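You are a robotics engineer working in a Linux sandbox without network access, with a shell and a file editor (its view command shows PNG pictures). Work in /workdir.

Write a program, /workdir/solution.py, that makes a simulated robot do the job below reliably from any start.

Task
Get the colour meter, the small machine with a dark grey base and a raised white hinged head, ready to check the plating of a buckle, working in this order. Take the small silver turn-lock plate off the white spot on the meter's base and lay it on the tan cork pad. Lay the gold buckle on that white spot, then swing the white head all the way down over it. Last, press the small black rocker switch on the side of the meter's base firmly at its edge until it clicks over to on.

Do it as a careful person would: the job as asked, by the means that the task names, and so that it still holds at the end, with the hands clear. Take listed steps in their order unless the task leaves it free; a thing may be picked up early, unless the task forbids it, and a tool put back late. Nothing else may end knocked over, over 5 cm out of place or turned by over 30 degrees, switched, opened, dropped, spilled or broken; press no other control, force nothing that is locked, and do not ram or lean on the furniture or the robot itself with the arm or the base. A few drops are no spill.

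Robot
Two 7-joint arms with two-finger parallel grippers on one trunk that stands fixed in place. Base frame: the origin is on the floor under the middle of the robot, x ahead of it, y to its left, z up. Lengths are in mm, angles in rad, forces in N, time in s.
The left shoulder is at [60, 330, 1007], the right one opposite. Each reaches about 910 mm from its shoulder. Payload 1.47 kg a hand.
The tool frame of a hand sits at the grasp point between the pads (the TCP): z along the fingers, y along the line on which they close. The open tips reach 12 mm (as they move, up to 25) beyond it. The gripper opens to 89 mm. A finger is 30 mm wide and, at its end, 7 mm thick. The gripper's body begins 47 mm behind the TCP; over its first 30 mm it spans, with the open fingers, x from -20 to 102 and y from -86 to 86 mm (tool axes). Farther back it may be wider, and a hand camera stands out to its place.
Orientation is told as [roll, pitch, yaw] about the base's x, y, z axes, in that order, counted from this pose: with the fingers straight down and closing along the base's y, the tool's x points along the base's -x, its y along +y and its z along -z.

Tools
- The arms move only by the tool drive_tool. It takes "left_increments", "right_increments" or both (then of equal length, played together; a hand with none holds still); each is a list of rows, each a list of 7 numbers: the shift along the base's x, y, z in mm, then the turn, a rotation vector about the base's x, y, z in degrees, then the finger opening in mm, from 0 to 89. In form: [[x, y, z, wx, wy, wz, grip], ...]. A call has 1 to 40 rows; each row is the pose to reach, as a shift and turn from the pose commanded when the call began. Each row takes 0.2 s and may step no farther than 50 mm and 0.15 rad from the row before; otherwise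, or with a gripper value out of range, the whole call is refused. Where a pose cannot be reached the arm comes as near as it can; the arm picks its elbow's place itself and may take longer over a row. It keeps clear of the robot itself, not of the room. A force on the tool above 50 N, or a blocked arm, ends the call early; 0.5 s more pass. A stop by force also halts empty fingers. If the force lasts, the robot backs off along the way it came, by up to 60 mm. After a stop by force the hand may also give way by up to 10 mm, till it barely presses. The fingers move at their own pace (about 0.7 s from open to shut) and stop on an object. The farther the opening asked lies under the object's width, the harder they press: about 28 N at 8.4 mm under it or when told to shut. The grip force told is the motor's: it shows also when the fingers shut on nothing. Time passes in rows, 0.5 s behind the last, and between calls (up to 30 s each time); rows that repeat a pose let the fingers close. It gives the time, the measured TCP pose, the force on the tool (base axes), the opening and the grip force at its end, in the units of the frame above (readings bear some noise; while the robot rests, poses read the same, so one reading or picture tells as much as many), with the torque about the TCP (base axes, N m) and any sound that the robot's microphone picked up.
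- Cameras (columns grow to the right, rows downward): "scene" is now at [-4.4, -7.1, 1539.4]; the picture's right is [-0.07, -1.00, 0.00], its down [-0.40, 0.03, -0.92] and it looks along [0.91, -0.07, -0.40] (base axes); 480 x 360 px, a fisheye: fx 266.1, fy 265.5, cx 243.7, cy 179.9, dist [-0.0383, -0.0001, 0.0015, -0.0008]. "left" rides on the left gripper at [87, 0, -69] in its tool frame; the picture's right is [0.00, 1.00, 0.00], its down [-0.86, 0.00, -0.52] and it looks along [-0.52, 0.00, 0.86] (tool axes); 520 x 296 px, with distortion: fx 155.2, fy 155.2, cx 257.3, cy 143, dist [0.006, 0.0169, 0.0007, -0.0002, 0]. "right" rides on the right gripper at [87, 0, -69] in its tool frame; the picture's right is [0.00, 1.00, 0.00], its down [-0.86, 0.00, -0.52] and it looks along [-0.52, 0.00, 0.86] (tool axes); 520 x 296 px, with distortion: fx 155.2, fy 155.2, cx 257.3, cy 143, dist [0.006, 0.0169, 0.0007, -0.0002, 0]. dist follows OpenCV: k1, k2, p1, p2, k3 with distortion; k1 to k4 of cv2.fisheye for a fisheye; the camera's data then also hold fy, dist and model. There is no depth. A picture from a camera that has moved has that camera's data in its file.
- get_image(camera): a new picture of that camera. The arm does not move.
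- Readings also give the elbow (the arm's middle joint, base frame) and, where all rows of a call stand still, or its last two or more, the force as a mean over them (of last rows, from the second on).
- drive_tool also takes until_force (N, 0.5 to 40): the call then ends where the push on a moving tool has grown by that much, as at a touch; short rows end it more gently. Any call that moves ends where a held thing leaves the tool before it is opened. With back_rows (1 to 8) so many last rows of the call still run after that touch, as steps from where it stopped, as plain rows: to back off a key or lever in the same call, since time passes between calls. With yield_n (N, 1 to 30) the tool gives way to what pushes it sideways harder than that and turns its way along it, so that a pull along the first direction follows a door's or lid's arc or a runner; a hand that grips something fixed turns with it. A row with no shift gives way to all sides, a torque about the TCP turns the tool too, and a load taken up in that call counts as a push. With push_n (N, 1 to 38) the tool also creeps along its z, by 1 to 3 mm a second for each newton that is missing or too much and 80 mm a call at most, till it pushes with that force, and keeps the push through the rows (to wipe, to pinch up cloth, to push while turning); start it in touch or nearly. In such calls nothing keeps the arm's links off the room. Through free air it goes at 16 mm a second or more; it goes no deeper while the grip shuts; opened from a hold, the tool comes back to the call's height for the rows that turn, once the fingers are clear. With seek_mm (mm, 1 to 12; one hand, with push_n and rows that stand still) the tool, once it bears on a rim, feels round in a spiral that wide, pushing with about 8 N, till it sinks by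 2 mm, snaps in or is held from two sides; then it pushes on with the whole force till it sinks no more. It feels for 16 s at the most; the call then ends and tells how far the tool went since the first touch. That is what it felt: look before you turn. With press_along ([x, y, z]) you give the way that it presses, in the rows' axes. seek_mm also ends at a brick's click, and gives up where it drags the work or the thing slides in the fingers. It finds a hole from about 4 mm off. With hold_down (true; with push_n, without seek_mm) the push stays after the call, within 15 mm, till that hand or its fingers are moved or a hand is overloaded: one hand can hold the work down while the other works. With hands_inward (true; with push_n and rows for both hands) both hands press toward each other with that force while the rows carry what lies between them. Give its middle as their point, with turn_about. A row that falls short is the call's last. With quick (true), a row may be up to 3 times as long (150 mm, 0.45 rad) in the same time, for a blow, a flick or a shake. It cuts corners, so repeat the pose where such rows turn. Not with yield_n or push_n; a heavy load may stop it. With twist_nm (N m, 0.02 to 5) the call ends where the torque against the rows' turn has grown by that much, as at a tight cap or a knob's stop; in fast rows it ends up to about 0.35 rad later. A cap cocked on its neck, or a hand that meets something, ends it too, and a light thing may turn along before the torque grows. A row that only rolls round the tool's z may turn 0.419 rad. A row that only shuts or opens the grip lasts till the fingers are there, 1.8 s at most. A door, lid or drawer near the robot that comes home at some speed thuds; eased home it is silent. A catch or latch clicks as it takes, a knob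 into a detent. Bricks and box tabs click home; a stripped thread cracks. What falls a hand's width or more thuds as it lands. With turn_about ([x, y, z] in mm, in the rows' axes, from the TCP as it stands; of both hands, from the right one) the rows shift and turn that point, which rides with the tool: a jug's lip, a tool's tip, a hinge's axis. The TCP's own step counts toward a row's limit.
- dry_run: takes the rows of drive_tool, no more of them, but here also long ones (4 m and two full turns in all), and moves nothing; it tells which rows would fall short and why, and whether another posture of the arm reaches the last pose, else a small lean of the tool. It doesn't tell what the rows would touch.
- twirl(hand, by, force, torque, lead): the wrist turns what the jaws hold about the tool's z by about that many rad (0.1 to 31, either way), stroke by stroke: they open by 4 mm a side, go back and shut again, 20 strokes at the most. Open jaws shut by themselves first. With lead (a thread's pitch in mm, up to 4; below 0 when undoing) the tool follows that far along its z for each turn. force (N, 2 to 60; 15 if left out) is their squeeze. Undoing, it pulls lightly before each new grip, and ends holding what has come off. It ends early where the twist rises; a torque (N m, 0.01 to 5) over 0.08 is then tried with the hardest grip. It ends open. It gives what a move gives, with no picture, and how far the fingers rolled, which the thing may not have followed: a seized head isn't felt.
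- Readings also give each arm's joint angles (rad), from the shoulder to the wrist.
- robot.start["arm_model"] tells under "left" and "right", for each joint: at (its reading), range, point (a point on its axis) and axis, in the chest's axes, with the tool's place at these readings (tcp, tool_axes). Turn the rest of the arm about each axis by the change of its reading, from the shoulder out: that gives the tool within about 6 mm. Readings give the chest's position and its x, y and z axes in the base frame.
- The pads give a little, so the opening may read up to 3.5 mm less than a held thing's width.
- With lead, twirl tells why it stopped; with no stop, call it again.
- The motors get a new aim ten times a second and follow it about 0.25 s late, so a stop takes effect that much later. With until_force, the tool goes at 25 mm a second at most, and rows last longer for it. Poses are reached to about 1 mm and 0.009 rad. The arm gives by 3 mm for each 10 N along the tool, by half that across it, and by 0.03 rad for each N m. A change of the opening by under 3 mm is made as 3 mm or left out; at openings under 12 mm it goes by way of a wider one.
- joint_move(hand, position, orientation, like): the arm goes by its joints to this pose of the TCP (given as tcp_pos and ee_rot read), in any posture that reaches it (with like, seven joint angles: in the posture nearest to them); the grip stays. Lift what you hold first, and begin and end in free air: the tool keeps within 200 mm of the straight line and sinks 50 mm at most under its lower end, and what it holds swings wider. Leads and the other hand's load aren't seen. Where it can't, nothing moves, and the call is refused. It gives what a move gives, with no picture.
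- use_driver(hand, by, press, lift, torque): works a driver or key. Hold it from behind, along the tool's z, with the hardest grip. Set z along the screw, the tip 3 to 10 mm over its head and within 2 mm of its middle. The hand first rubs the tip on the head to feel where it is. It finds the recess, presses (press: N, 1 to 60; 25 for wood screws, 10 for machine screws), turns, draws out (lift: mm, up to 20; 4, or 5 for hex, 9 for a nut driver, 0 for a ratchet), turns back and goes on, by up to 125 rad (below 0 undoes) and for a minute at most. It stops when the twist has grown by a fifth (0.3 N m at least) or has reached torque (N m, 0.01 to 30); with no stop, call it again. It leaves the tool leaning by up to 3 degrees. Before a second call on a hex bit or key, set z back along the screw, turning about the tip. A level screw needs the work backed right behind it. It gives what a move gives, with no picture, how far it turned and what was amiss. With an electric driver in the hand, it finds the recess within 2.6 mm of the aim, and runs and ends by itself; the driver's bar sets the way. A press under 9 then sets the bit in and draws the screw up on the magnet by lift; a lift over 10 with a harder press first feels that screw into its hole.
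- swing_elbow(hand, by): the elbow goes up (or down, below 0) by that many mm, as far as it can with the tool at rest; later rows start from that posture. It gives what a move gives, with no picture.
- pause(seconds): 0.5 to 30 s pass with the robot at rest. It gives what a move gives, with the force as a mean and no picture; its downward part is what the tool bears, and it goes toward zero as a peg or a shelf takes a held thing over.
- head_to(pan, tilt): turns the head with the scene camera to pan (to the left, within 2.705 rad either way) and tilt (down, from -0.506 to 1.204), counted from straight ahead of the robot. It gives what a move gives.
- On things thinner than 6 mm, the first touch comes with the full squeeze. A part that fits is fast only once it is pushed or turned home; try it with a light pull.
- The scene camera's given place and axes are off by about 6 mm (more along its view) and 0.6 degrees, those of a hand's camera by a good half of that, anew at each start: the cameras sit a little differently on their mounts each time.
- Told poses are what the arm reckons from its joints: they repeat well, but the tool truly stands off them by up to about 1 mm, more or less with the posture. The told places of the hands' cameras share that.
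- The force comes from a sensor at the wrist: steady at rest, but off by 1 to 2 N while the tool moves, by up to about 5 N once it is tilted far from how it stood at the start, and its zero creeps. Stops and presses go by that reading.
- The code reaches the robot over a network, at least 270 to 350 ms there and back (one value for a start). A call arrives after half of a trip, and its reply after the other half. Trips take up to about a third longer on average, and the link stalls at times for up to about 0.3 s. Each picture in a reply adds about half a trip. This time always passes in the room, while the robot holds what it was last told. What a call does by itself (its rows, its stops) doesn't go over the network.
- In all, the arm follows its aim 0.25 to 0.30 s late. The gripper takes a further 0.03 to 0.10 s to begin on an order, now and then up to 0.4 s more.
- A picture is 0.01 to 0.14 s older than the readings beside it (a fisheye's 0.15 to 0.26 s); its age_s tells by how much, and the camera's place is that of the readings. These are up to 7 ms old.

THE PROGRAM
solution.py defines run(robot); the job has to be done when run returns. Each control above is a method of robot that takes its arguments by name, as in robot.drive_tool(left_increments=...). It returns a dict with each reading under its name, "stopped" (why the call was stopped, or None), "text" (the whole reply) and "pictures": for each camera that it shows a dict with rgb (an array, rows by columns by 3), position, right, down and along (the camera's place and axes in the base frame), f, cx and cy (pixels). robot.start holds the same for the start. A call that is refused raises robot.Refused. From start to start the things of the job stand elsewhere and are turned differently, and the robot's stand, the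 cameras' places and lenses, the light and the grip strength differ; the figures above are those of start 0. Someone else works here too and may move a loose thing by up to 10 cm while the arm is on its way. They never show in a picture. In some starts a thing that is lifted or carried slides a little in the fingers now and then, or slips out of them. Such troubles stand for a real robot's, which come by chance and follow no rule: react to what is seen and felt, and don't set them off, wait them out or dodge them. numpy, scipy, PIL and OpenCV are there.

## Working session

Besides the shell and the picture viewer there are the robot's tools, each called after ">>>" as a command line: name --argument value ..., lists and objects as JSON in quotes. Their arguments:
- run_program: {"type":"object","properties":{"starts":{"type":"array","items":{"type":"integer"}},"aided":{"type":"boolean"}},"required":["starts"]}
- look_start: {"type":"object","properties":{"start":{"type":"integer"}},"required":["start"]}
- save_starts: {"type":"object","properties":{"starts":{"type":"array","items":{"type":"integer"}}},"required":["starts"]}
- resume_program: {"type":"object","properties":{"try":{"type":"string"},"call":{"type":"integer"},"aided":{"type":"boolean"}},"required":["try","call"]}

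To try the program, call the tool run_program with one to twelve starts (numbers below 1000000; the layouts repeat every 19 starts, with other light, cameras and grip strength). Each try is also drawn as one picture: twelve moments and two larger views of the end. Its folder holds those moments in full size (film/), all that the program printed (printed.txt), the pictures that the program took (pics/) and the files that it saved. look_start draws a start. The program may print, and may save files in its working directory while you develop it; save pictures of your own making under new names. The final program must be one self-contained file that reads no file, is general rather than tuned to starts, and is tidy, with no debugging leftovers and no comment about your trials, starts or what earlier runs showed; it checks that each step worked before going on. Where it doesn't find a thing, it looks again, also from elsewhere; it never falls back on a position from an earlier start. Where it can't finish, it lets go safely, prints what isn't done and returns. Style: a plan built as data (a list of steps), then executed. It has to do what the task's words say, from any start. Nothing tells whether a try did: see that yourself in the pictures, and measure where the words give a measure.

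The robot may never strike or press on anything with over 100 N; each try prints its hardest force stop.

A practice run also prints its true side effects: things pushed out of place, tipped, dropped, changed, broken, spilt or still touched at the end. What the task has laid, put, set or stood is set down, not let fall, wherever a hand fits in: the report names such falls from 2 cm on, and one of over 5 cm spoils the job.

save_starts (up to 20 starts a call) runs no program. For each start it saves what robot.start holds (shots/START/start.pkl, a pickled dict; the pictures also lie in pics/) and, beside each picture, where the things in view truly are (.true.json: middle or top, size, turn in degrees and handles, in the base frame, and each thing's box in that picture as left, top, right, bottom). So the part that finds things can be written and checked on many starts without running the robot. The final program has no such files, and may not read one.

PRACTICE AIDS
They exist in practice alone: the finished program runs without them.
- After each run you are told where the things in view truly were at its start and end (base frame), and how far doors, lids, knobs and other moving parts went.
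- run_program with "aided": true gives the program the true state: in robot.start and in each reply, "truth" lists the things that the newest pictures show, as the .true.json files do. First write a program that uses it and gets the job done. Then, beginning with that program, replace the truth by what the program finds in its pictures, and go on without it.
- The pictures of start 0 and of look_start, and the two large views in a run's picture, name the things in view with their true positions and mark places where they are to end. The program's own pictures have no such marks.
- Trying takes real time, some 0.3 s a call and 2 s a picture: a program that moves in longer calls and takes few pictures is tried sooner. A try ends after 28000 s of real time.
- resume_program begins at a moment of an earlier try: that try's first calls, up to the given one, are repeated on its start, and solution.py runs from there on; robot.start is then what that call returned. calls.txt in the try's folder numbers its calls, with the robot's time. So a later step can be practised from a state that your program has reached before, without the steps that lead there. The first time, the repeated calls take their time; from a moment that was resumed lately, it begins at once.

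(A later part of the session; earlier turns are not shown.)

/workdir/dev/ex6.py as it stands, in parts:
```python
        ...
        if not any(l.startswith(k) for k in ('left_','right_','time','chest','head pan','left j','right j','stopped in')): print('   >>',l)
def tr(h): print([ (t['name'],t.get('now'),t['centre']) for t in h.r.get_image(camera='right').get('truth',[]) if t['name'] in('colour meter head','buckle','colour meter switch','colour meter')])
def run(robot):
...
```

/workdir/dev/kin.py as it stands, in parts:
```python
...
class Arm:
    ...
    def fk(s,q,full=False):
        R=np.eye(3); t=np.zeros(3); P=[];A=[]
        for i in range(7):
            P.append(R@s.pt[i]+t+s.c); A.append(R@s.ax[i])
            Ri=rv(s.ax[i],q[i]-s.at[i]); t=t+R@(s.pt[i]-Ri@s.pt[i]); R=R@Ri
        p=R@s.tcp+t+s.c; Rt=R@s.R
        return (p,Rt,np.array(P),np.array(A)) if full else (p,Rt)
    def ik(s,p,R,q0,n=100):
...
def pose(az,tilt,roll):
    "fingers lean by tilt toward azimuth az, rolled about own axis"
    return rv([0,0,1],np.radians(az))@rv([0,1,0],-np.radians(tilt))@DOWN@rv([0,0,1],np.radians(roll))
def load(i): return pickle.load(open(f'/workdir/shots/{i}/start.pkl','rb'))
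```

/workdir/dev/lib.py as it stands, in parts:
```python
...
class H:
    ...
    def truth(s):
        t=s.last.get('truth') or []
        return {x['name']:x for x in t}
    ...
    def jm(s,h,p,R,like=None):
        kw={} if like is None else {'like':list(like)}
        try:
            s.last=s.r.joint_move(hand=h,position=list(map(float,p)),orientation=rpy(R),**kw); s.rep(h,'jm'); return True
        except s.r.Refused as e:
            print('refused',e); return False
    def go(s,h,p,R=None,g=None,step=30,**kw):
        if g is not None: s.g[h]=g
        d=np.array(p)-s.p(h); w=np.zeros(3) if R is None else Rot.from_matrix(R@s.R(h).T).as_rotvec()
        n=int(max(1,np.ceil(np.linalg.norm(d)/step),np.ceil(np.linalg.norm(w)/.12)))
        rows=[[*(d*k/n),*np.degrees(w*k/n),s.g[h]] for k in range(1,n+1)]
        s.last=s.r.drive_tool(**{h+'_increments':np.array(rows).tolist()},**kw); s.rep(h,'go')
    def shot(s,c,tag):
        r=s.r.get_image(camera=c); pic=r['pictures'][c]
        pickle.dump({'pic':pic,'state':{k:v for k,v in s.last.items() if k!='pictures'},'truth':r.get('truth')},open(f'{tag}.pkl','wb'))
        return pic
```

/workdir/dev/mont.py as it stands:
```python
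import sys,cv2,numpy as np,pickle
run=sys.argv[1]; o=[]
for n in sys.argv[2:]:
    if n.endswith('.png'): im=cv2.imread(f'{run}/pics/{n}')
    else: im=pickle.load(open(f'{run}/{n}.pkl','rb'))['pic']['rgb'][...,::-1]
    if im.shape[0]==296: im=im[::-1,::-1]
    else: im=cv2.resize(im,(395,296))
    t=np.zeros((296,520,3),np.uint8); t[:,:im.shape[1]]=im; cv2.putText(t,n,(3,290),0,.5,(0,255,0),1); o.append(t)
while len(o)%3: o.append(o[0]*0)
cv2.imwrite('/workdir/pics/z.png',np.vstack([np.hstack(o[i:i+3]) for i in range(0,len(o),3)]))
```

```bash
cd /workdir; d=$(ls -d runs/* | tail -1); echo $d; sed -e 's/ *the commanded pose now.*//; s/stop None//; s/colour meter//g; s/stopped in row.*asked/TOUCH/; s/w 0.0.*\] //' $d/printed.txt | cut -c1-230 | head -60; python3 -c "
import cv2,numpy as np,pickle
f=lambda n:cv2.resize((255*(pickle.load(open(f'$d/{n}.pkl','rb'))['pic']['rgb'][::-1,::-1,::-1]/255.)**.6).astype('uint8'),None,fx=1.7,fy=1.7,interpolation=cv2.INTER_CUBIC)
cv2.imwrite('pics/z.png',np.vstack([np.hstack([f('w0'),f('w3')]),np.hstack([f('w1'),f('w2')])]))
"
```

```text
runs/009_start7
[  4.99339828  26.20660172 -12.16223664]
go right t 128.9 [714.4, -105.4, 1131.4] [0.712, -0.36, -0.834] F [-0.4, 1.1, 0.2]  
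go right t 130.5 [764.2, -52.8, 1093.0] [0.789, 0.0, -0.782] F [-0.7, 1.5, 1.0]  
go right t 132.6 [775.7, -17.8, 1029.3] [0.789, 0.002, -0.785] F [-0.1, 0.8, 0.4]  
go right t 136.9 [775.5, -5.3, 1029.8] [0.789, 0.002, -0.785] F [0.2, 0.1, 0.7] stop TOUCH;
   keys ['time', "right joints allow a turn about the tool's z of", 'chest position', 'chest axes', 'head pan, tilt', 'stopped in row 15 (right hand)', 'truth', 'pictures'] [] [-0.15, 0.06, -0.06]
[('buckle', None, [735.0, 100.0, 1027.0]), (' head', 2.0, [761.0, 100.0, 1077.0]), (' switch', -6.8, [780.0, 24.0, 1012.0]), ('', None, [775.0, 100.0, 1037.0])]
go right t 139.2 [775.1, -9.5, 1032.2] [0.789, 0.002, -0.785] F [0.2, 0.5, 0.4]  
   keys ['time', "right joints allow a turn about the tool's z of", 'chest position', 'chest axes', 'head pan, tilt', 'truth', 'pictures'] [] [-0.1, 0.04, -0.04]
go right t 141.3 [775.7, -5.4, 1031.9] [0.789, 0.002, -0.785] F [-0.3, 0.3, 0.4] stop TOUCH;
   keys ['time', "right joints allow a turn about the tool's z of", 'chest position', 'chest axes', 'head pan, tilt', 'stopped in row 7 (right hand)', 'truth', 'pictures'] [] [-0.16, 0.0, -0.1]
[('buckle', None, [735.0, 100.0, 1027.0]), (' head', 2.0, [761.0, 100.0, 1077.0]), (' switch', -6.7, [780.0, 24.0, 1012.0]), ('', None, [775.0, 100.0, 1037.0])]
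go right t 142.8 [774.1, -9.7, 1029.9] [0.789, 0.002, -0.785] F [-0.1, 0.8, 0.3]  
   keys ['time', "right joints allow a turn about the tool's z of", 'chest position', 'chest axes', 'head pan, tilt', 'truth', 'pictures'] [] [-0.12, 0.03, -0.06]
go right t 145.3 [774.8, -5.2, 1031.0] [0.789, 0.002, -0.785] F [-0.3, -0.3, 0.2] stop TOUCH;
   keys ['time', "right joints allow a turn about the tool's z of", 'chest position', 'chest axes', 'head pan, tilt', 'stopped in row 9 (right hand)', 'truth', 'pictures'] [] [-0.14, 0.02, -0.08]
[('buckle', None, [735.0, 100.0, 1027.0]), (' head', 2.0, [761.0, 100.0, 1077.0]), (' switch', -6.6, [780.0, 24.0, 1012.0]), ('', None, [775.0, 100.0, 1037.0])]
go right t 146.8 [774.9, -9.7, 1030.9] [0.789, 0.002, -0.785] F [-0.2, 0.6, 0.4]  
   keys ['time', "right joints allow a turn about the tool's z of", 'chest position', 'chest axes', 'head pan, tilt', 'truth', 'pictures'] [] [-0.1, 0.0, -0.08]
go right t 149.8 [775.2, -3.4, 1032.5] [0.791, 0.002, -0.785] F [0.1, -1.1, 2.2] stop TOUCH;
   keys ['time', "right joints allow a turn about the tool's z of", 'chest position', 'chest axes', 'head pan, tilt', 'heard', 'stopped in row 11 (right hand)', 'truth', 'pictures'] [] [-0.13, 0.06, -0.06]
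   >> heard: click
[('buckle', None, [735.0, 100.0, 1027.0]), (' head', 2.0, [761.0, 100.0, 1077.0]), (' switch', 7.0, [780.0, 24.0, 1013.0]), ('', None, [775.0, 100.0, 1037.0])]
go right t 151.2 [774.7, -9.8, 1030.3] [0.789, 0.002, -0.785] F [0.2, 0.7, 0.6]  
   keys ['time', "right joints allow a turn about the tool's z of", 'chest position', 'chest axes', 'head pan, tilt', 'truth', 'pictures'] [] [-0.13, 0.06, -0.04]
go right t 154.8 [775.8, -3.1, 1031.0] [0.789, 0.0, -0.785] F [-0.1, -1.1, 1.6] stop TOUCH;
   keys ['time', "right joints allow a turn about the tool's z of", 'chest position', 'chest axes', 'head pan, tilt', 'stopped in row 14 (right hand)', 'truth', 'pictures'] [] [-0.09, 0.02, -0.06]
[('buckle', None, [735.0, 100.0, 1027.0]), (' head', 2.0, [762.0, 101.0, 1077.0]), (' switch', 7.0, [780.0, 25.0, 1013.0]), ('', None, [775.0, 101.0, 1037.0])]
go right t 156.5 [774.0, -9.2, 1029.6] [0.789, 0.002, -0.785] F [0.2, 0.5, 0.3]  
   keys ['time', "right joints allow a turn about the tool's z of", 'chest position', 'chest axes', 'head pan, tilt', 'truth', 'pictures'] [] [-0.1, 0.04, -0.04]
go right t 161.5 [777.0, 5.4, 1033.5] [0.789, -0.003, -0.792] F [0.2, -4.4, 1.7]  
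   keys ['time', "right joints allow a turn about the tool's z of", 'chest position', 'chest axes', 'head pan, tilt', 'truth', 'pictures'] [] [-0.13, 0.03, -0.07]
[('buckle', None, [736.0, 107.0, 1027.0]), (' head', 2.0, [762.0, 108.0, 1077.0]), (' switch', 7.0, [781.0, 32.0, 1013.0]), ('', None, [776.0, 108.0, 1037.0])]
go right t 163.2 [772.9, -4.1, 1029.9] [0.789, 0.002, -0.785] F [-0.2, 0.6, 0.4]  
   keys ['time', "right joints allow a turn about the tool's z of", 'chest position', 'chest axes', 'head pan, tilt', 'truth', 'pictures'] [] [-0.12, 0.01, -0.07]
go right t 166.4 [774.4, 4.2, 1030.3] [0.789, 0.002, -0.785] F [0.2, 0.2, 0.3] stop TOUCH;
   keys ['time', "right joints allow a turn about the tool's z of", 'chest position', 'chest axes', 'head pan, tilt', 'stopped in row 12 (right hand)', 'truth', 'pictures'] [] [-0.13, 0.02, -0.06]
[('buckle', None, [736.0, 107.0, 1027.0]), (' head', 2.0, [762.0, 108.0, 1077.0]), (' switch', 7.0, [781.0, 32.0, 1013.0]), ('', None, [776.0, 108.0, 1037.0])]
go right t 168.0 [775.1, -10.7, 1031.7] [0.789, 0.0, -0.787] F [-0.1, 0.9, 0.5]  
   keys ['time', "right joints allow a turn about the tool's z of", 'chest position', 'chest axes', 'head pan, tilt', 'truth', 'pictures'] [] [-0.16, 0.02, -0.09]
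go right t 172.3 [775.0, 4.2, 1031.2] [0.789, 0.002, -0.785] F [-0.3, 0.0, 0.6] stop TOUCH;
   keys ['time', "right joints allow a turn about the tool's z of", 'chest position', 'chest axes', 'head pan, tilt', 'stopped in row 17 (right hand)', 'truth', 'pictures'] [] [-0.13, 0.0, -0.08]
[('buckle', None, [736.0, 107.0, 1027.0]), (' head', 2.0, [762.0, 108.0, 1077.0]), (' switch', 7.0, [781.0, 32.0, 1013.0]), ('', None, [776.0, 108.0, 1037.0])]
go right t 173.8 [773.3, -8.6, 1030.4] [0.789, 0.003, -0.784] F [0.3, 0.8, 0.8]  
   keys ['time', "right joints allow a turn about the tool's z of", 'chest position', 'chest axes', 'head pan, tilt', 'truth', 'pictures'] [] [-0.13, 0.09, -0.03]
go right t 178.7 [776.7, 6.2, 1031.7] [0.787, -0.002, -0.787] F [-2.2, -4.2, 0.7]  
   keys ['time', "right joints allow a turn about the tool's z of", 'chest position', 'chest axes', 'head pan, tilt', 'truth', 'pictures'] [] [-0.16, 0.0, -0.04]
[('buckle', None, [736.0, 108.0, 1027.0]), (' head', 2.0, [763.0, 109.0, 1077.0]), (' switch', 7.0, [782.0, 33.0, 1013.0]), ('', None, [776.0, 109.0, 1037.0])]
go right t 180.3 [774.5, -7.1, 1031.2] [0.789, 0.002, -0.785] F [0.1, 0.7, 0.8]  
   keys ['time', "right joints allow a turn about the tool's z of", 'chest position', 'chest axes', 'head pan, tilt', 'truth', 'pictures'] [] [-0.17, 0.07, -0.05]
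go right t 181.5 [775.4, -16.0, 1031.4] [0.789, 0.002, -0.785] F [-0.2, 0.8, 0.4]  
go right t 183.6 [764.7, -55.0, 1091.3] [0.789, 0.002, -0.785] F [-0.3, 0.5, 0.6]  
```

View /workdir/pics/z.png

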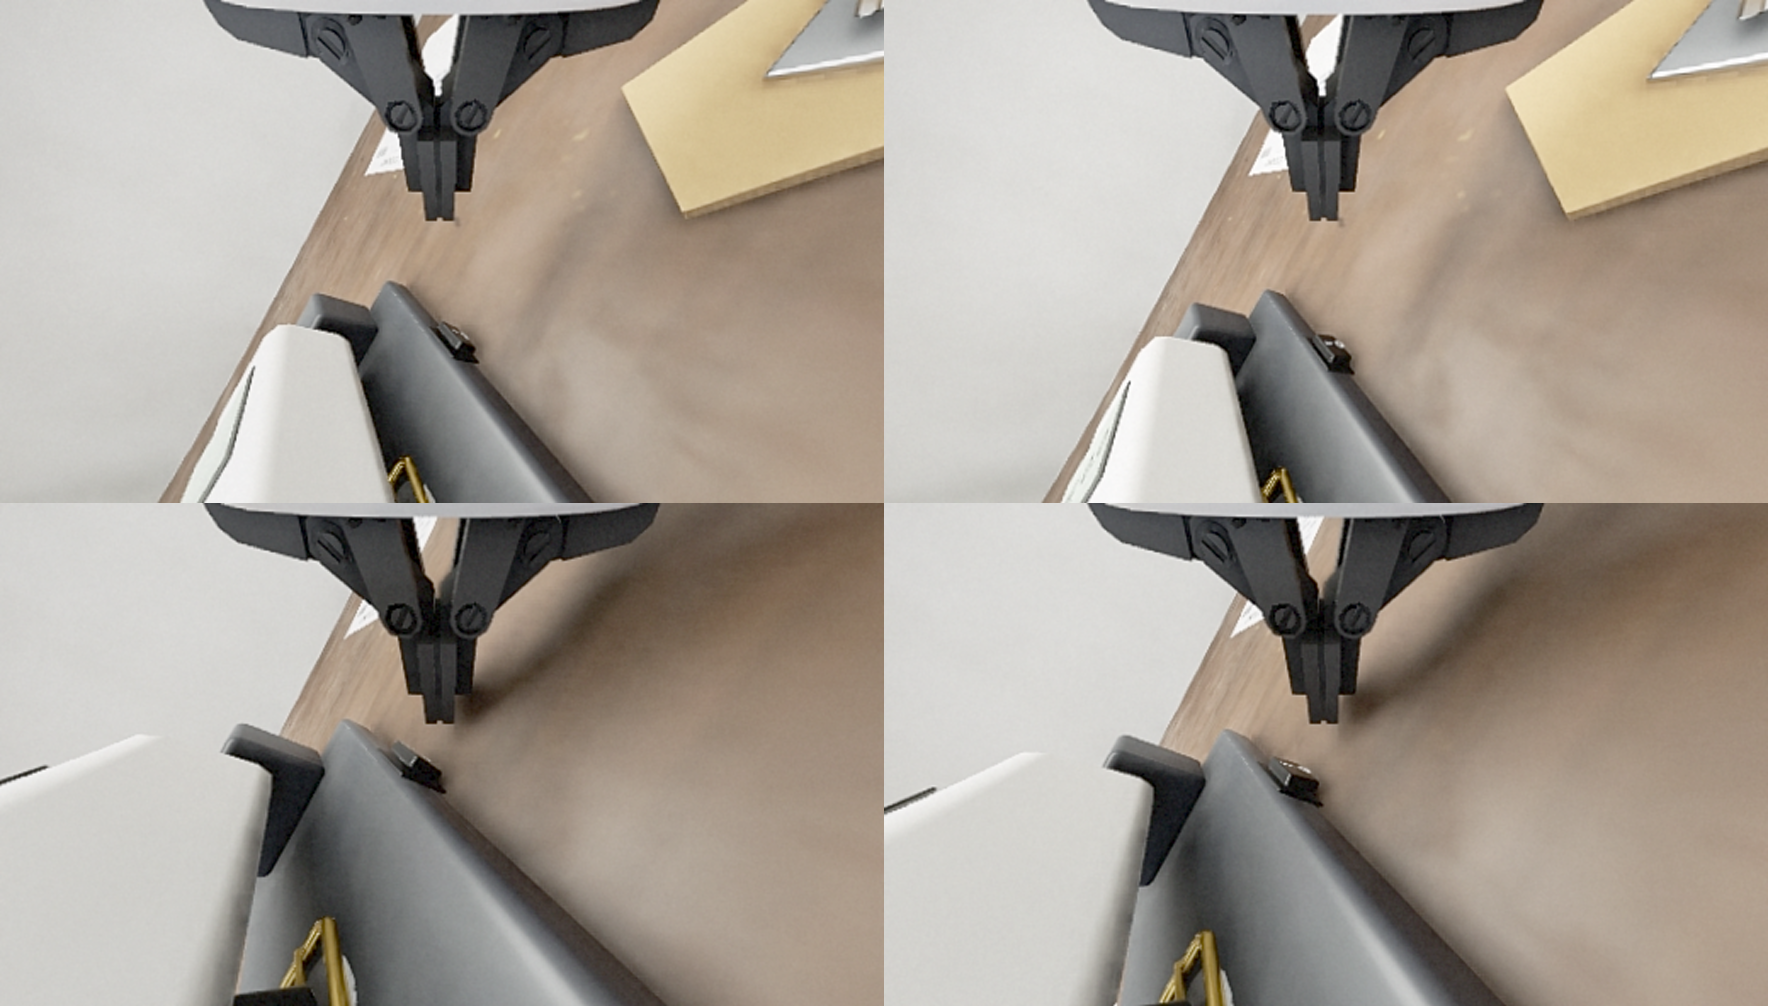

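```bash
cd /workdir/dev; python3 -c "
from kin import *
np.set_printoptions(precision=2,suppress=True)
d=load(7); a=Arm(d,'left')
def walk(q,wps):
    for p,R in wps:
        p0,R0=a.fk(q); w=Rot.from_matrix(R@R0.T).as_rotvec()
        for k in np.linspace(0,1,15)[1:]:
            q,e,er=a.ik(p0+(np.array(p)-p0)*k,Rot.from_rotvec(w*k).as_matrix()@R0,q)
        print(p,q,round(e,1),round(er,3),a.fk(q,True)[2][3])
    return q
walk(np.array([-0.199, -0.745, -0.197, 2.068, -0.248, 1.67, -2.492]),[((450,330,1150),pose(20,30,0)),((695,450,1102),pose(53,35,0)),((695,230,1065),pose(0,35,0)),((735,100,1065),pose(0,35,0))])
print()
# postures for a ready pose with the elbow swung outward
for p,az,t in [((470,330,1170),0,30),((750,217,1028),-29,35),((683,333,1028),-15,35)]:
  for j3 in [0.3,0.6,0.9,1.2,1.5]:
    best=None
    for s in range(30):
        rs=np.random.RandomState(s); q0=np.array([rs.uniform(-1.5,1.5),rs.uniform(-.8,1.2),j3,1.6,rs.uniform(-1.2,0),1,-2.6])
        a.rng[2]=[j3-.031,j3+.031]
        q,e,er=a.ik(np.array(p),pose(az,t,0),q0,300)
        if e<.5 and er<.002 and q[6]<0 and abs(q[4])<2: print(p,q,a.fk(q,True)[2][3]); break
"
```

```text
(450, 330, 1150) [ 0.08 -0.66  0.02  2.28 -0.24  1.05 -2.62] 0.0 0.0 [ -76.77  339.95 1271.36]
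(695, 450, 1102) [-0.1   0.27  0.06  1.5  -0.56  1.03 -2.05] 0.0 0.0 [ 187.92  339.57 1275.77]
(695, 230, 1065) [-0.09  0.16  0.29  1.82 -0.27  0.58 -2.79] 0.0 0.0 [ 156.17  324.12 1288.81]
(735, 100, 1065) [ 0.15  0.43  0.29  1.43 -0.49  0.76 -2.49] 0.0 0.0 [ 223.9   289.41 1252.32]

(750, 217, 1028) [-0.84  1.01  1.5   1.53 -1.11  0.93 -2.96] [ 265.59  482.74 1158.72]
(683, 333, 1028) [-1.32  0.67  1.5   1.91 -0.85  0.66 -2.9 ] [ 156.98  495.27 1234.86]
```

```bash
cd /workdir; cat > dev/ex7.py <<'EOF'
def run(robot):
    H.rep=lambda *a:None
    h=H(robot); T=h.truth()
    h.last=robot.head_to(pan=0,tilt=0.6)
    like=[-0.2,-0.75,-0.2,2.07,-0.25,1.67,-2.5]
    h.jm('left',[280,500,1180],pose(60,10),like)
    h.jm('right',[280,-500,1180],pose(-60,10),like)
    h.shot('scene','s0')
    T={t['name']:t for t in pickle.load(open('s0.pkl','rb'))['truth']}
    S=np.array(T['colour meter stage']['top']); B=np.array(T['buckle']['centre']); P=np.array(T['cork pad']['centre'])
    h.go('right',[430,-330,1170],pose(-20,30),g=60); h.shot('right','r0')
    h.go('right',S+[-90,0,90],pose(5,37)); h.shot('right','r1')
    h.go('right',S+[-35,0,85]); h.shot('right','r2')
    h.go('right',S+[-70,-130,60],g=42)
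    az=np.degrees(np.arctan2(P[1]+330,P[0]-60))-15; u=np.array([np.cos(np.radians(az)),np.sin(np.radians(az)),0])
    h.go('right',P-50*u+[0,0,59],pose(az,37)); h.shot('right','r3')
    h.go('right',[430,-330,1170],pose(-20,30))
    h.go('left',[430,330,1170],pose(20,30),g=60); h.shot('left','l0')
    az=np.degrees(np.arctan2(B[1]-330,B[0]-60))+15; u=np.array([np.cos(np.radians(az)),np.sin(np.radians(az)),0])
    h.go('left',B-20*u+[0,0,130],pose(az,30)); h.shot('left','l1')
    h.go('left',B+[0,0,85],pose(az,35)); h.shot('left','l2')
    h.go('left',S+[-100,130,110],pose(0,35))
    h.go('left',S+[-90,0,90]); h.shot('left','l3')
    h.go('left',S+[-50,0,45],g=40); h.shot('left','l4')
    for k in ['s0','r0','r1','r2','r3','l0','l1','l2','l3','l4']:
        T={t['name']:t for t in pickle.load(open(k+'.pkl','rb'))['truth']}
        for n,x in (('buckle',B),('cork pad',P)):
            if n in T and np.linalg.norm(T[n]['centre']-x)>3: print(k,n,'moved',T[n]['centre']-x)
EOF
cat dev/lib.py dev/ex7.py > solution.py
```

```text
(no output)
```

>>> run_program --starts '[19,20,21,22,23,24,25,26,27,28]' --aided true

```text
start 19: the program ran to its end; ended at 40 s after 25 calls; force stops 0; side effects: none; picture: runs/010_start19/film.png
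truly, at the start (base frame, mm): turn-lock plate middle [735.0, 50.0, 1033.0], turned -90.0 degrees; cork pad middle [872.0, -211.0, 1004.0], turned 59.0 degrees; buckle middle [657.0, 418.0, 1002.0], turned -70.0 degrees; colour meter stage top [735.0, 50.0, 1025.0], turned -180.0 degrees; colour meter head middle [801.0, 50.0, 1148.0], turned to 64.5 degrees (shut 0.0, open 65.0)
truly, at the end (base frame, mm): turn-lock plate middle [814.0, 28.0, 1033.0], turned -104.0 degrees; cork pad middle [872.0, -211.0, 1004.0], turned 59.0 degrees; colour meter stage top [735.0, 50.0, 1025.0], turned 180.0 degrees; colour meter head middle [801.0, 50.0, 1148.0], turned to 64.5 degrees (shut 0.0, open 65.0); colour meter switch middle [780.0, -26.0, 1012.0], turned to -7.0 degrees (shut -7.0, open 7.0); colour meter middle [775.0, 50.0, 1037.0], turned -90.0 degrees
truly, parts that move: colour meter head turns from 0 (shut) to 65 (open) degrees: 64.5 at the start, 64.5 to 64.5 on the way, 64.5 at the end; counting scale tare key slides from 0 (shut) to 2 (open) mm: -0 at the start, -0 to -0 on the way, -0 at the end; colour meter switch turns from -7 (shut) to 7 (open) degrees: -7 at the start, -7 to -7 on the way, -7 at the end; counting scale pan slides from -2 (shut) to 12 (open) mm: 0.5 at the start, 0.5 to 0.5 on the way, 0.5 at the end; sample key slides from 0 (shut) to 2 (open) mm: -0 at the start, -0 to -0 on the way, -0 at the end

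start 20: the program ran to its end; ended at 39 s after 25 calls; force stops 0; side effects: none; picture: runs/010_start20/film.png
truly, at the start (base frame, mm): turn-lock plate middle [585.0, -50.0, 1033.0], turned -90.0 degrees; cork pad middle [520.0, -382.0, 1004.0], turned 103.0 degrees; buckle middle [683.0, 333.0, 1002.0], turned 75.0 degrees; colour meter stage top [585.0, -50.0, 1025.0], turned 180.0 degrees; colour meter head middle [651.0, -50.0, 1148.0], turned to 64.5 degrees (shut 0.0, open 65.0)
truly, at the end (base frame, mm): turn-lock plate middle [585.0, -50.0, 1033.0], turned -90.0 degrees; cork pad middle [520.0, -382.0, 1004.0], turned 103.0 degrees; buckle middle [683.0, 333.0, 1002.0], turned 75.0 degrees; colour meter stage top [585.0, -50.0, 1025.0], turned 180.0 degrees; colour meter head middle [651.0, -50.0, 1148.0], turned to 64.5 degrees (shut 0.0, open 65.0); colour meter switch middle [630.0, -126.0, 1012.0], turned to -7.0 degrees (shut -7.0, open 7.0); colour meter middle [625.0, -50.0, 1037.0], turned -90.0 degrees; order sheet middle [650.0, -630.0, 1000.0], its own corners [[530.0, -767.0, 1000.0], [739.0, -789.0, 1000.0], [770.0, -493.0, 1000.0], [561.0, -471.0, 1000.0]], 100% lying open
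truly, parts that move: colour meter head turns from 0 (shut) to 65 (open) degrees: 64.5 at the start, 64.5 to 64.5 on the way, 64.5 at the end; sample key slides from 0 (shut) to 2 (open) mm: -0 at the start, -0 to -0 on the way, -0 at the end; counting scale tare key slides from 0 (shut) to 2 (open) mm: -0 at the start, -0 to -0 on the way, -0 at the end; counting scale pan slides from -2 (shut) to 12 (open) mm: 0.5 at the start, 0.5 to 0.5 on the way, 0.5 at the end; colour meter switch turns from -7 (shut) to 7 (open) degrees: -7 at the start, -7 to -7 on the way, -7 at the end

start 21: the program ran to its end; ended at 37 s after 25 calls; force stops 0; side effects: none; picture: runs/010_start21/film.png
truly, at the start (base frame, mm): turn-lock plate middle [635.0, 50.0, 1033.0], turned -90.0 degrees; cork pad middle [723.0, -112.0, 1004.0], turned 105.0 degrees; buckle middle [533.0, 200.0, 1002.0], turned -23.0 degrees; colour meter stage top [635.0, 50.0, 1025.0], turned 180.0 degrees; colour meter head middle [701.0, 50.0, 1148.0], turned to 64.5 degrees (shut 0.0, open 65.0)
truly, at the end (base frame, mm): turn-lock plate middle [635.0, 50.0, 1033.0], turned -90.0 degrees; cork pad middle [723.0, -112.0, 1004.0], turned 105.0 degrees; buckle middle [533.0, 200.0, 1002.0], turned -23.0 degrees; colour meter stage top [635.0, 50.0, 1025.0], turned 180.0 degrees; colour meter head middle [701.0, 50.0, 1148.0], turned to 64.5 degrees (shut 0.0, open 65.0); colour meter switch middle [680.0, -26.0, 1012.0], turned to -7.0 degrees (shut -7.0, open 7.0); colour meter middle [675.0, 50.0, 1037.0], turned -90.0 degrees; order sheet middle [700.0, -530.0, 1000.0], its own corners [[580.0, -667.0, 1000.0], [789.0, -689.0, 1000.0], [820.0, -393.0, 1000.0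], [611.0, -371.0, 1000.0]], 100% lying open
truly, parts that move: colour meter head turns from 0 (shut) to 65 (open) degrees: 64.5 at the start, 64.5 to 64.5 on the way, 64.5 at the end; counting scale tare key slides from 0 (shut) to 2 (open) mm: -0 at the start, -0 to -0 on the way, -0 at the end; sample key slides from 0 (shut) to 2 (open) mm: -0 at the start, -0 to -0 on the way, -0 at the end; colour meter switch turns from -7 (shut) to 7 (open) degrees: -7 at the start, -7 to -7 on the way, -7 at the end

start 22: the program ran to its end; ended at 40 s after 25 calls; force stops 0; side effects: none; picture: runs/010_start22/film.png
truly, at the start (base frame, mm): turn-lock plate middle [735.0, 50.0, 1033.0], turned -90.0 degrees; cork pad middle [772.0, -286.0, 1004.0], turned 69.0 degrees; buckle middle [611.0, 164.0, 1002.0], turned -163.0 degrees; colour meter stage top [735.0, 50.0, 1025.0], turned -180.0 degrees; colour meter head middle [801.0, 50.0, 1148.0], turned to 64.5 degrees (shut 0.0, open 65.0)
truly, at the end (base frame, mm): turn-lock plate middle [735.0, 50.0, 1033.0], turned -90.0 degrees; cork pad middle [772.0, -286.0, 1004.0], turned 69.0 degrees; buckle middle [611.0, 164.0, 1002.0], turned -163.0 degrees; colour meter stage top [735.0, 50.0, 1025.0], turned -180.0 degrees; colour meter head middle [801.0, 50.0, 1148.0], turned to 64.5 degrees (shut 0.0, open 65.0); colour meter switch middle [780.0, -26.0, 1012.0], turned to -7.0 degrees (shut -7.0, open 7.0); colour meter middle [775.0, 50.0, 1037.0], turned -90.0 degrees
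truly, parts that move: colour meter head turns from 0 (shut) to 65 (open) degrees: 64.5 at the start, 64.5 to 64.5 on the way, 64.5 at the end; counting scale tare key slides from 0 (shut) to 2 (open) mm: -0 at the start, -0 to -0 on the way, -0 at the end; sample key slides from 0 (shut) to 2 (open) mm: -0 at the start, -0 to -0 on the way, -0 at the end; colour meter switch turns from -7 (shut) to 7 (open) degrees: -7 at the start, -7 to -7 on the way, -7 at the end

start 23: the program ran to its end; ended at 40 s after 25 calls; force stops 0; side effects: none; picture: runs/010_start23/film.png
truly, at the start (base frame, mm): turn-lock plate middle [685.0, 100.0, 1033.0], turned -90.0 degrees; cork pad middle [675.0, -172.0, 1004.0], turned -153.0 degrees; buckle middle [750.0, 217.0, 1002.0], turned -119.0 degrees; colour meter stage top [685.0, 100.0, 1025.0], turned 180.0 degrees; colour meter head middle [751.0, 100.0, 1148.0], turned to 64.5 degrees (shut 0.0, open 65.0)
truly, at the end (base frame, mm): turn-lock plate middle [685.0, 99.0, 1033.0], turned -90.0 degrees; cork pad middle [675.0, -172.0, 1004.0], turned -153.0 degrees; buckle middle [750.0, 217.0, 1002.0], turned -119.0 degrees; colour meter stage top [685.0, 99.0, 1025.0], turned -180.0 degrees; colour meter head middle [750.0, 99.0, 1148.0], turned to 63.6 degrees (shut 0.0, open 65.0); colour meter switch middle [730.0, 23.0, 1012.0], turned to -7.0 degrees (shut -7.0, open 7.0); colour meter middle [725.0, 99.0, 1037.0], turned -90.0 degrees; order sheet middle [750.0, -480.0, 1000.0], its own corners [[630.0, -617.0, 1000.0], [839.0, -639.0, 1000.0], [870.0, -343.0, 1000.0], [661.0, -321.0, 1000.0]], 100% lying open
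truly, parts that move: colour meter head turns from 0 (shut) to 65 (open) degrees: 64.5 at the start, 63.6 to 64.5 on the way, 63.6 at the end; counting scale tare key slides from 0 (shut) to 2 (open) mm: -0 at the start, -0 to -0 on the way, -0 at the end; sample key slides from 0 (shut) to 2 (open) mm: -0 at the start, -0 to -0 on the way, -0 at the end; colour meter switch turns from -7 (shut) to 7 (open) degrees: -7 at the start, -7 to -7 on the way, -7 at the end

start 24: the program ran to its end; ended at 39 s after 25 calls; force stops 0; side effects: none; picture: runs/010_start24/film.png
truly, at the start (base frame, mm): turn-lock plate middle [635.0, 100.0, 1033.0], turned -90.0 degrees; cork pad middle [581.0, -88.0, 1004.0], turned -89.0 degrees; buckle middle [680.0, 232.0, 1002.0], turned 136.0 degrees; colour meter stage top [635.0, 100.0, 1025.0], turned 180.0 degrees; colour meter head middle [701.0, 100.0, 1148.0], turned to 64.5 degrees (shut 0.0, open 65.0)
truly, at the end (base frame, mm): turn-lock plate middle [635.0, 100.0, 1033.0], turned -90.0 degrees; cork pad middle [581.0, -88.0, 1004.0], turned -89.0 degrees; buckle middle [680.0, 232.0, 1002.0], turned 136.0 degrees; colour meter stage top [635.0, 100.0, 1025.0], turned 180.0 degrees; colour meter head middle [701.0, 100.0, 1148.0], turned to 64.5 degrees (shut 0.0, open 65.0); colour meter switch middle [680.0, 24.0, 1012.0], turned to -7.0 degrees (shut -7.0, open 7.0); colour meter middle [675.0, 100.0, 1037.0], turned -90.0 degrees; order sheet middle [700.0, -480.0, 1000.0], its own corners [[580.0, -617.0, 1000.0], [789.0, -639.0, 1000.0], [820.0, -343.0, 1000.0], [611.0, -321.0, 1000.0]], 100% lying open
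truly, parts that move: colour meter head turns from 0 (shut) to 65 (open) degrees: 64.5 at the start, 64.5 to 64.5 on the way, 64.5 at the end; counting scale tare key slides from 0 (shut) to 2 (open) mm: -0 at the start, -0 to -0 on the way, -0 at the end; sample key slides from 0 (shut) to 2 (open) mm: -0 at the start, -0 to -0 on the way, -0 at the end; colour meter switch turns from -7 (shut) to 7 (open) degrees: -7 at the start, -7 to -7 on the way, -7 at the end

start 25: the program ran to its end; ended at 41 s after 25 calls; force stops 0; side effects: none; picture: runs/010_start25/film.png
truly, at the start (base frame, mm): turn-lock plate middle [685.0, 100.0, 1033.0], turned -90.0 degrees; cork pad middle [599.0, -115.0, 1004.0], turned -18.0 degrees; buckle middle [684.0, 497.0, 1002.0], turned -10.0 degrees; colour meter stage top [685.0, 100.0, 1025.0], turned -180.0 degrees; colour meter head middle [751.0, 100.0, 1148.0], turned to 64.5 degrees (shut 0.0, open 65.0)
truly, at the end (base frame, mm): turn-lock plate middle [685.0, 100.0, 1033.0], turned -90.0 degrees; cork pad middle [599.0, -115.0, 1004.0], turned -18.0 degrees; buckle middle [684.0, 497.0, 1002.0], turned -10.0 degrees; colour meter stage top [685.0, 100.0, 1025.0], turned -180.0 degrees; colour meter head middle [751.0, 100.0, 1148.0], turned to 64.5 degrees (shut 0.0, open 65.0); colour meter switch middle [730.0, 24.0, 1012.0], turned to -7.0 degrees (shut -7.0, open 7.0); colour meter middle [725.0, 100.0, 1037.0], turned -90.0 degrees; order sheet middle [750.0, -480.0, 1000.0], its own corners [[630.0, -617.0, 1000.0], [839.0, -639.0, 1000.0], [870.0, -343.0, 1000.0], [661.0, -321.0, 1000.0]], 100% lying open
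truly, parts that move: colour meter head turns from 0 (shut) to 65 (open) degrees: 64.5 at the start, 64.5 to 64.5 on the way, 64.5 at the end; counting scale tare key slides from 0 (shut) to 2 (open) mm: -0 at the start, -0 to -0 on the way, -0 at the end; sample key slides from 0 (shut) to 2 (open) mm: -0 at the start, -0 to -0 on the way, -0 at the end; colour meter switch turns from -7 (shut) to 7 (open) degrees: -7 at the start, -7 to -7 on the way, -7 at the end; counting scale pan slides from -2 (shut) to 12 (open) mm: 0.5 at the start, 0.5 to 0.5 on the way, 0.5 at the end

start 26: the program ran to its end; ended at 47 s after 25 calls; force stops 0; side effects: none; picture: runs/010_start26/film.png
truly, at the start (base frame, mm): turn-lock plate middle [735.0, 100.0, 1033.0], turned -90.0 degrees; cork pad middle [699.0, -157.0, 1004.0], turned -138.0 degrees; buckle middle [695.0, 449.0, 1002.0], turned 53.0 degrees; colour meter stage top [735.0, 100.0, 1025.0], turned -180.0 degrees; colour meter head middle [801.0, 100.0, 1148.0], turned to 64.5 degrees (shut 0.0, open 65.0)
truly, at the end (base frame, mm): turn-lock plate middle [735.0, 100.0, 1033.0], turned -90.0 degrees; cork pad middle [699.0, -157.0, 1004.0], turned -138.0 degrees; colour meter stage top [735.0, 100.0, 1025.0], turned -180.0 degrees; colour meter head middle [801.0, 100.0, 1148.0], turned to 64.5 degrees (shut 0.0, open 65.0); colour meter switch middle [780.0, 24.0, 1012.0], turned to -7.0 degrees (shut -7.0, open 7.0); colour meter middle [775.0, 100.0, 1037.0], turned -90.0 degrees; order sheet middle [800.0, -480.0, 1000.0], its own corners [[680.0, -617.0, 1000.0], [889.0, -639.0, 1000.0], [920.0, -343.0, 1000.0], [711.0, -321.0, 1000.0]], 100% lying open
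truly, parts that move: colour meter head turns from 0 (shut) to 65 (open) degrees: 64.5 at the start, 64.5 to 64.5 on the way, 64.5 at the end; colour meter switch turns from -7 (shut) to 7 (open) degrees: -7 at the start, -7 to -7 on the way, -7 at the end; counting scale tare key slides from 0 (shut) to 2 (open) mm: -0 at the start, -0 to -0 on the way, -0 at the end; sample key slides from 0 (shut) to 2 (open) mm: -0 at the start, -0 to -0 on the way, -0 at the end; counting scale pan slides from -2 (shut) to 12 (open) mm: 0.5 at the start, 0.5 to 0.5 on the way, 0.5 at the end

start 27: the program ran to its end; ended at 42 s after 25 calls; force stops 0; side effects: none; picture: runs/010_start27/film.png
truly, at the start (base frame, mm): turn-lock plate middle [685.0, 100.0, 1033.0], turned -90.0 degrees; cork pad middle [632.0, -61.0, 1004.0], turned -176.0 degrees; buckle middle [584.0, 499.0, 1002.0], turned 135.0 degrees; colour meter stage top [685.0, 100.0, 1025.0], turned 180.0 degrees; colour meter head middle [751.0, 100.0, 1148.0], turned to 64.5 degrees (shut 0.0, open 65.0)
truly, at the end (base frame, mm): turn-lock plate middle [685.0, 100.0, 1033.0], turned -90.0 degrees; cork pad middle [632.0, -61.0, 1004.0], turned -176.0 degrees; colour meter stage top [685.0, 100.0, 1025.0], turned 180.0 degrees; colour meter head middle [751.0, 100.0, 1148.0], turned to 64.5 degrees (shut 0.0, open 65.0); colour meter switch middle [730.0, 24.0, 1012.0], turned to -7.0 degrees (shut -7.0, open 7.0); colour meter middle [725.0, 100.0, 1037.0], turned -90.0 degrees; order sheet middle [750.0, -480.0, 1000.0], its own corners [[630.0, -617.0, 1000.0], [839.0, -639.0, 1000.0], [870.0, -343.0, 1000.0], [661.0, -321.0, 1000.0]], 100% lying open
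truly, parts that move: colour meter head turns from 0 (shut) to 65 (open) degrees: 64.5 at the start, 64.5 to 64.5 on the way, 64.5 at the end; counting scale tare key slides from 0 (shut) to 2 (open) mm: -0 at the start, -0 to -0 on the way, -0 at the end; sample key slides from 0 (shut) to 2 (open) mm: -0 at the start, -0 to -0 on the way, -0 at the end; colour meter switch turns from -7 (shut) to 7 (open) degrees: -7 at the start, -7 to -7 on the way, -7 at the end; counting scale pan slides from -2 (shut) to 12 (open) mm: 0.5 at the start, 0.5 to 0.5 on the way, 0.5 at the end

start 28: the program ran to its end; ended at 44 s after 25 calls; force stops 0; side effects: none; picture: runs/010_start28/film.png
truly, at the start (base frame, mm): turn-lock plate middle [735.0, 50.0, 1033.0], turned -90.0 degrees; cork pad middle [719.0, -233.0, 1004.0], turned 13.0 degrees; buckle middle [687.0, 468.0, 1002.0], turned -43.0 degrees; colour meter stage top [735.0, 50.0, 1025.0], turned 180.0 degrees; colour meter head middle [801.0, 50.0, 1148.0], turned to 64.5 degrees (shut 0.0, open 65.0)
truly, at the end (base frame, mm): turn-lock plate middle [735.0, 50.0, 1033.0], turned -90.0 degrees; cork pad middle [719.0, -233.0, 1004.0], turned 13.0 degrees; colour meter stage top [735.0, 50.0, 1025.0], turned 180.0 degrees; colour meter head middle [801.0, 50.0, 1148.0], turned to 64.5 degrees (shut 0.0, open 65.0); colour meter switch middle [780.0, -26.0, 1012.0], turned to -7.0 degrees (shut -7.0, open 7.0); colour meter middle [775.0, 50.0, 1037.0], turned -90.0 degrees
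truly, parts that move: colour meter head turns from 0 (shut) to 65 (open) degrees: 64.5 at the start, 64.5 to 64.5 on the way, 64.5 at the end; colour meter switch turns from -7 (shut) to 7 (open) degrees: -7 at the start, -7 to -7 on the way, -7 at the end; counting scale pan slides from -2 (shut) to 12 (open) mm: 0.5 at the start, 0.5 to 0.5 on the way, 0.5 at the end; counting scale tare key slides from 0 (shut) to 2 (open) mm: -0 at the start, -0 to -0 on the way, -0 at the end; sample key slides from 0 (shut) to 2 (open) mm: -0 at the start, -0 to -0 on the way, -0 at the end
```

```bash
cd /workdir; cat runs/010_*/printed.txt; python3 -c "
import pickle
for r in ['19','23']:
  for n in 's0 r0 r1 r2 r3 l0 l1 l2 l3 l4'.split():
    d=pickle.load(open(f'runs/010_start{r}/{n}.pkl','rb')); s=d['state']; k='left' if n[0]=='l' else 'right'; print(r,n,s['time'],s[k+'_tcp_pos'],[(t['name'][-5:],t.get('now'),t.get('centre')) for t in d['truth'] if t['name'] in('colour meter head','turn-lock plate')])
"; python3 dev/mont.py runs/010_start19 s0 r0 r1 r2 r3 l0 l1 l2 l3
```

```text
19 s0 6.5 [279.7, -500.1, 1179.8] [('plate', None, [735.0, 50.0, 1033.0]), (' head', 64.5, [801.0, 50.0, 1148.0])]
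19 r0 9.5 [430.3, -329.3, 1169.5] [('plate', None, [735.0, 50.0, 1033.0]), (' head', 64.5, [801.0, 50.0, 1148.0])]
19 r1 13.9 [645.0, 49.4, 1115.2] [('plate', None, [735.0, 50.0, 1033.0]), (' head', 64.5, [801.0, 50.0, 1148.0])]
19 r2 15.6 [699.8, 49.7, 1111.0] [('plate', None, [735.0, 50.0, 1033.0]), (' head', 64.5, [801.0, 50.0, 1148.0])]
19 r3 21.0 [823.1, -204.6, 1063.7] [('plate', None, [735.0, 50.0, 1033.0]), (' head', 64.5, [801.0, 50.0, 1148.0])]
19 l0 27.8 [429.6, 328.9, 1169.7] [('plate', None, [735.0, 50.0, 1033.0]), (' head', 64.5, [801.0, 50.0, 1148.0])]
19 l1 30.8 [639.3, 411.6, 1133.1] [('plate', None, [735.0, 50.0, 1033.0]), (' head', 64.5, [801.0, 50.0, 1148.0])]
19 l2 32.5 [656.2, 417.4, 1086.4] [('plate', None, [735.0, 50.0, 1033.0]), (' head', 64.5, [801.0, 50.0, 1148.0])]
19 l3 37.4 [645.1, 49.9, 1114.9] [('plate', None, [735.0, 50.0, 1033.0]), (' head', 64.5, [801.0, 50.0, 1148.0])]
19 l4 39.3 [684.7, 50.1, 1070.7] [('plate', None, [803.0, 31.0, 1033.0]), (' head', 64.5, [801.0, 50.0, 1148.0])]
23 s0 6.6 [279.9, -500.0, 1180.0] [('plate', None, [685.0, 100.0, 1033.0]), (' head', 64.5, [751.0, 100.0, 1148.0])]
23 r0 9.6 [430.2, -329.2, 1169.7] [('plate', None, [685.0, 100.0, 1033.0]), (' head', 64.5, [751.0, 100.0, 1148.0])]
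23 r1 14.2 [595.3, 98.6, 1116.0] [('plate', None, [685.0, 100.0, 1033.0]), (' head', 64.5, [751.0, 100.0, 1148.0])]
23 r2 16.0 [649.7, 100.8, 1109.8] [('plate', None, [685.0, 100.0, 1033.0]), (' head', 64.5, [751.0, 100.0, 1148.0])]
23 r3 21.0 [625.6, -170.7, 1063.6] [('plate', None, [685.0, 100.0, 1033.0]), (' head', 64.5, [751.0, 100.0, 1148.0])]
23 l0 27.0 [430.1, 329.7, 1170.1] [('plate', None, [685.0, 100.0, 1033.0]), (' head', 64.5, [751.0, 100.0, 1148.0])]
23 l1 30.8 [730.5, 216.0, 1132.2] [('plate', None, [685.0, 100.0, 1033.0]), (' head', 64.4, [751.0, 100.0, 1148.0])]
23 l2 32.5 [749.2, 216.7, 1086.7] [('plate', None, [685.0, 99.0, 1033.0]), (' head', 63.6, [750.0, 99.0, 1148.0])]
23 l3 37.1 [595.2, 99.0, 1114.7] [('plate', None, [685.0, 99.0, 1033.0]), (' head', 63.6, [750.0, 99.0, 1148.0])]
23 l4 38.9 [635.5, 100.8, 1070.8] [('plate', None, [685.0, 99.0, 1033.0]), (' head', 63.6, [750.0, 99.0, 1148.0])]
```

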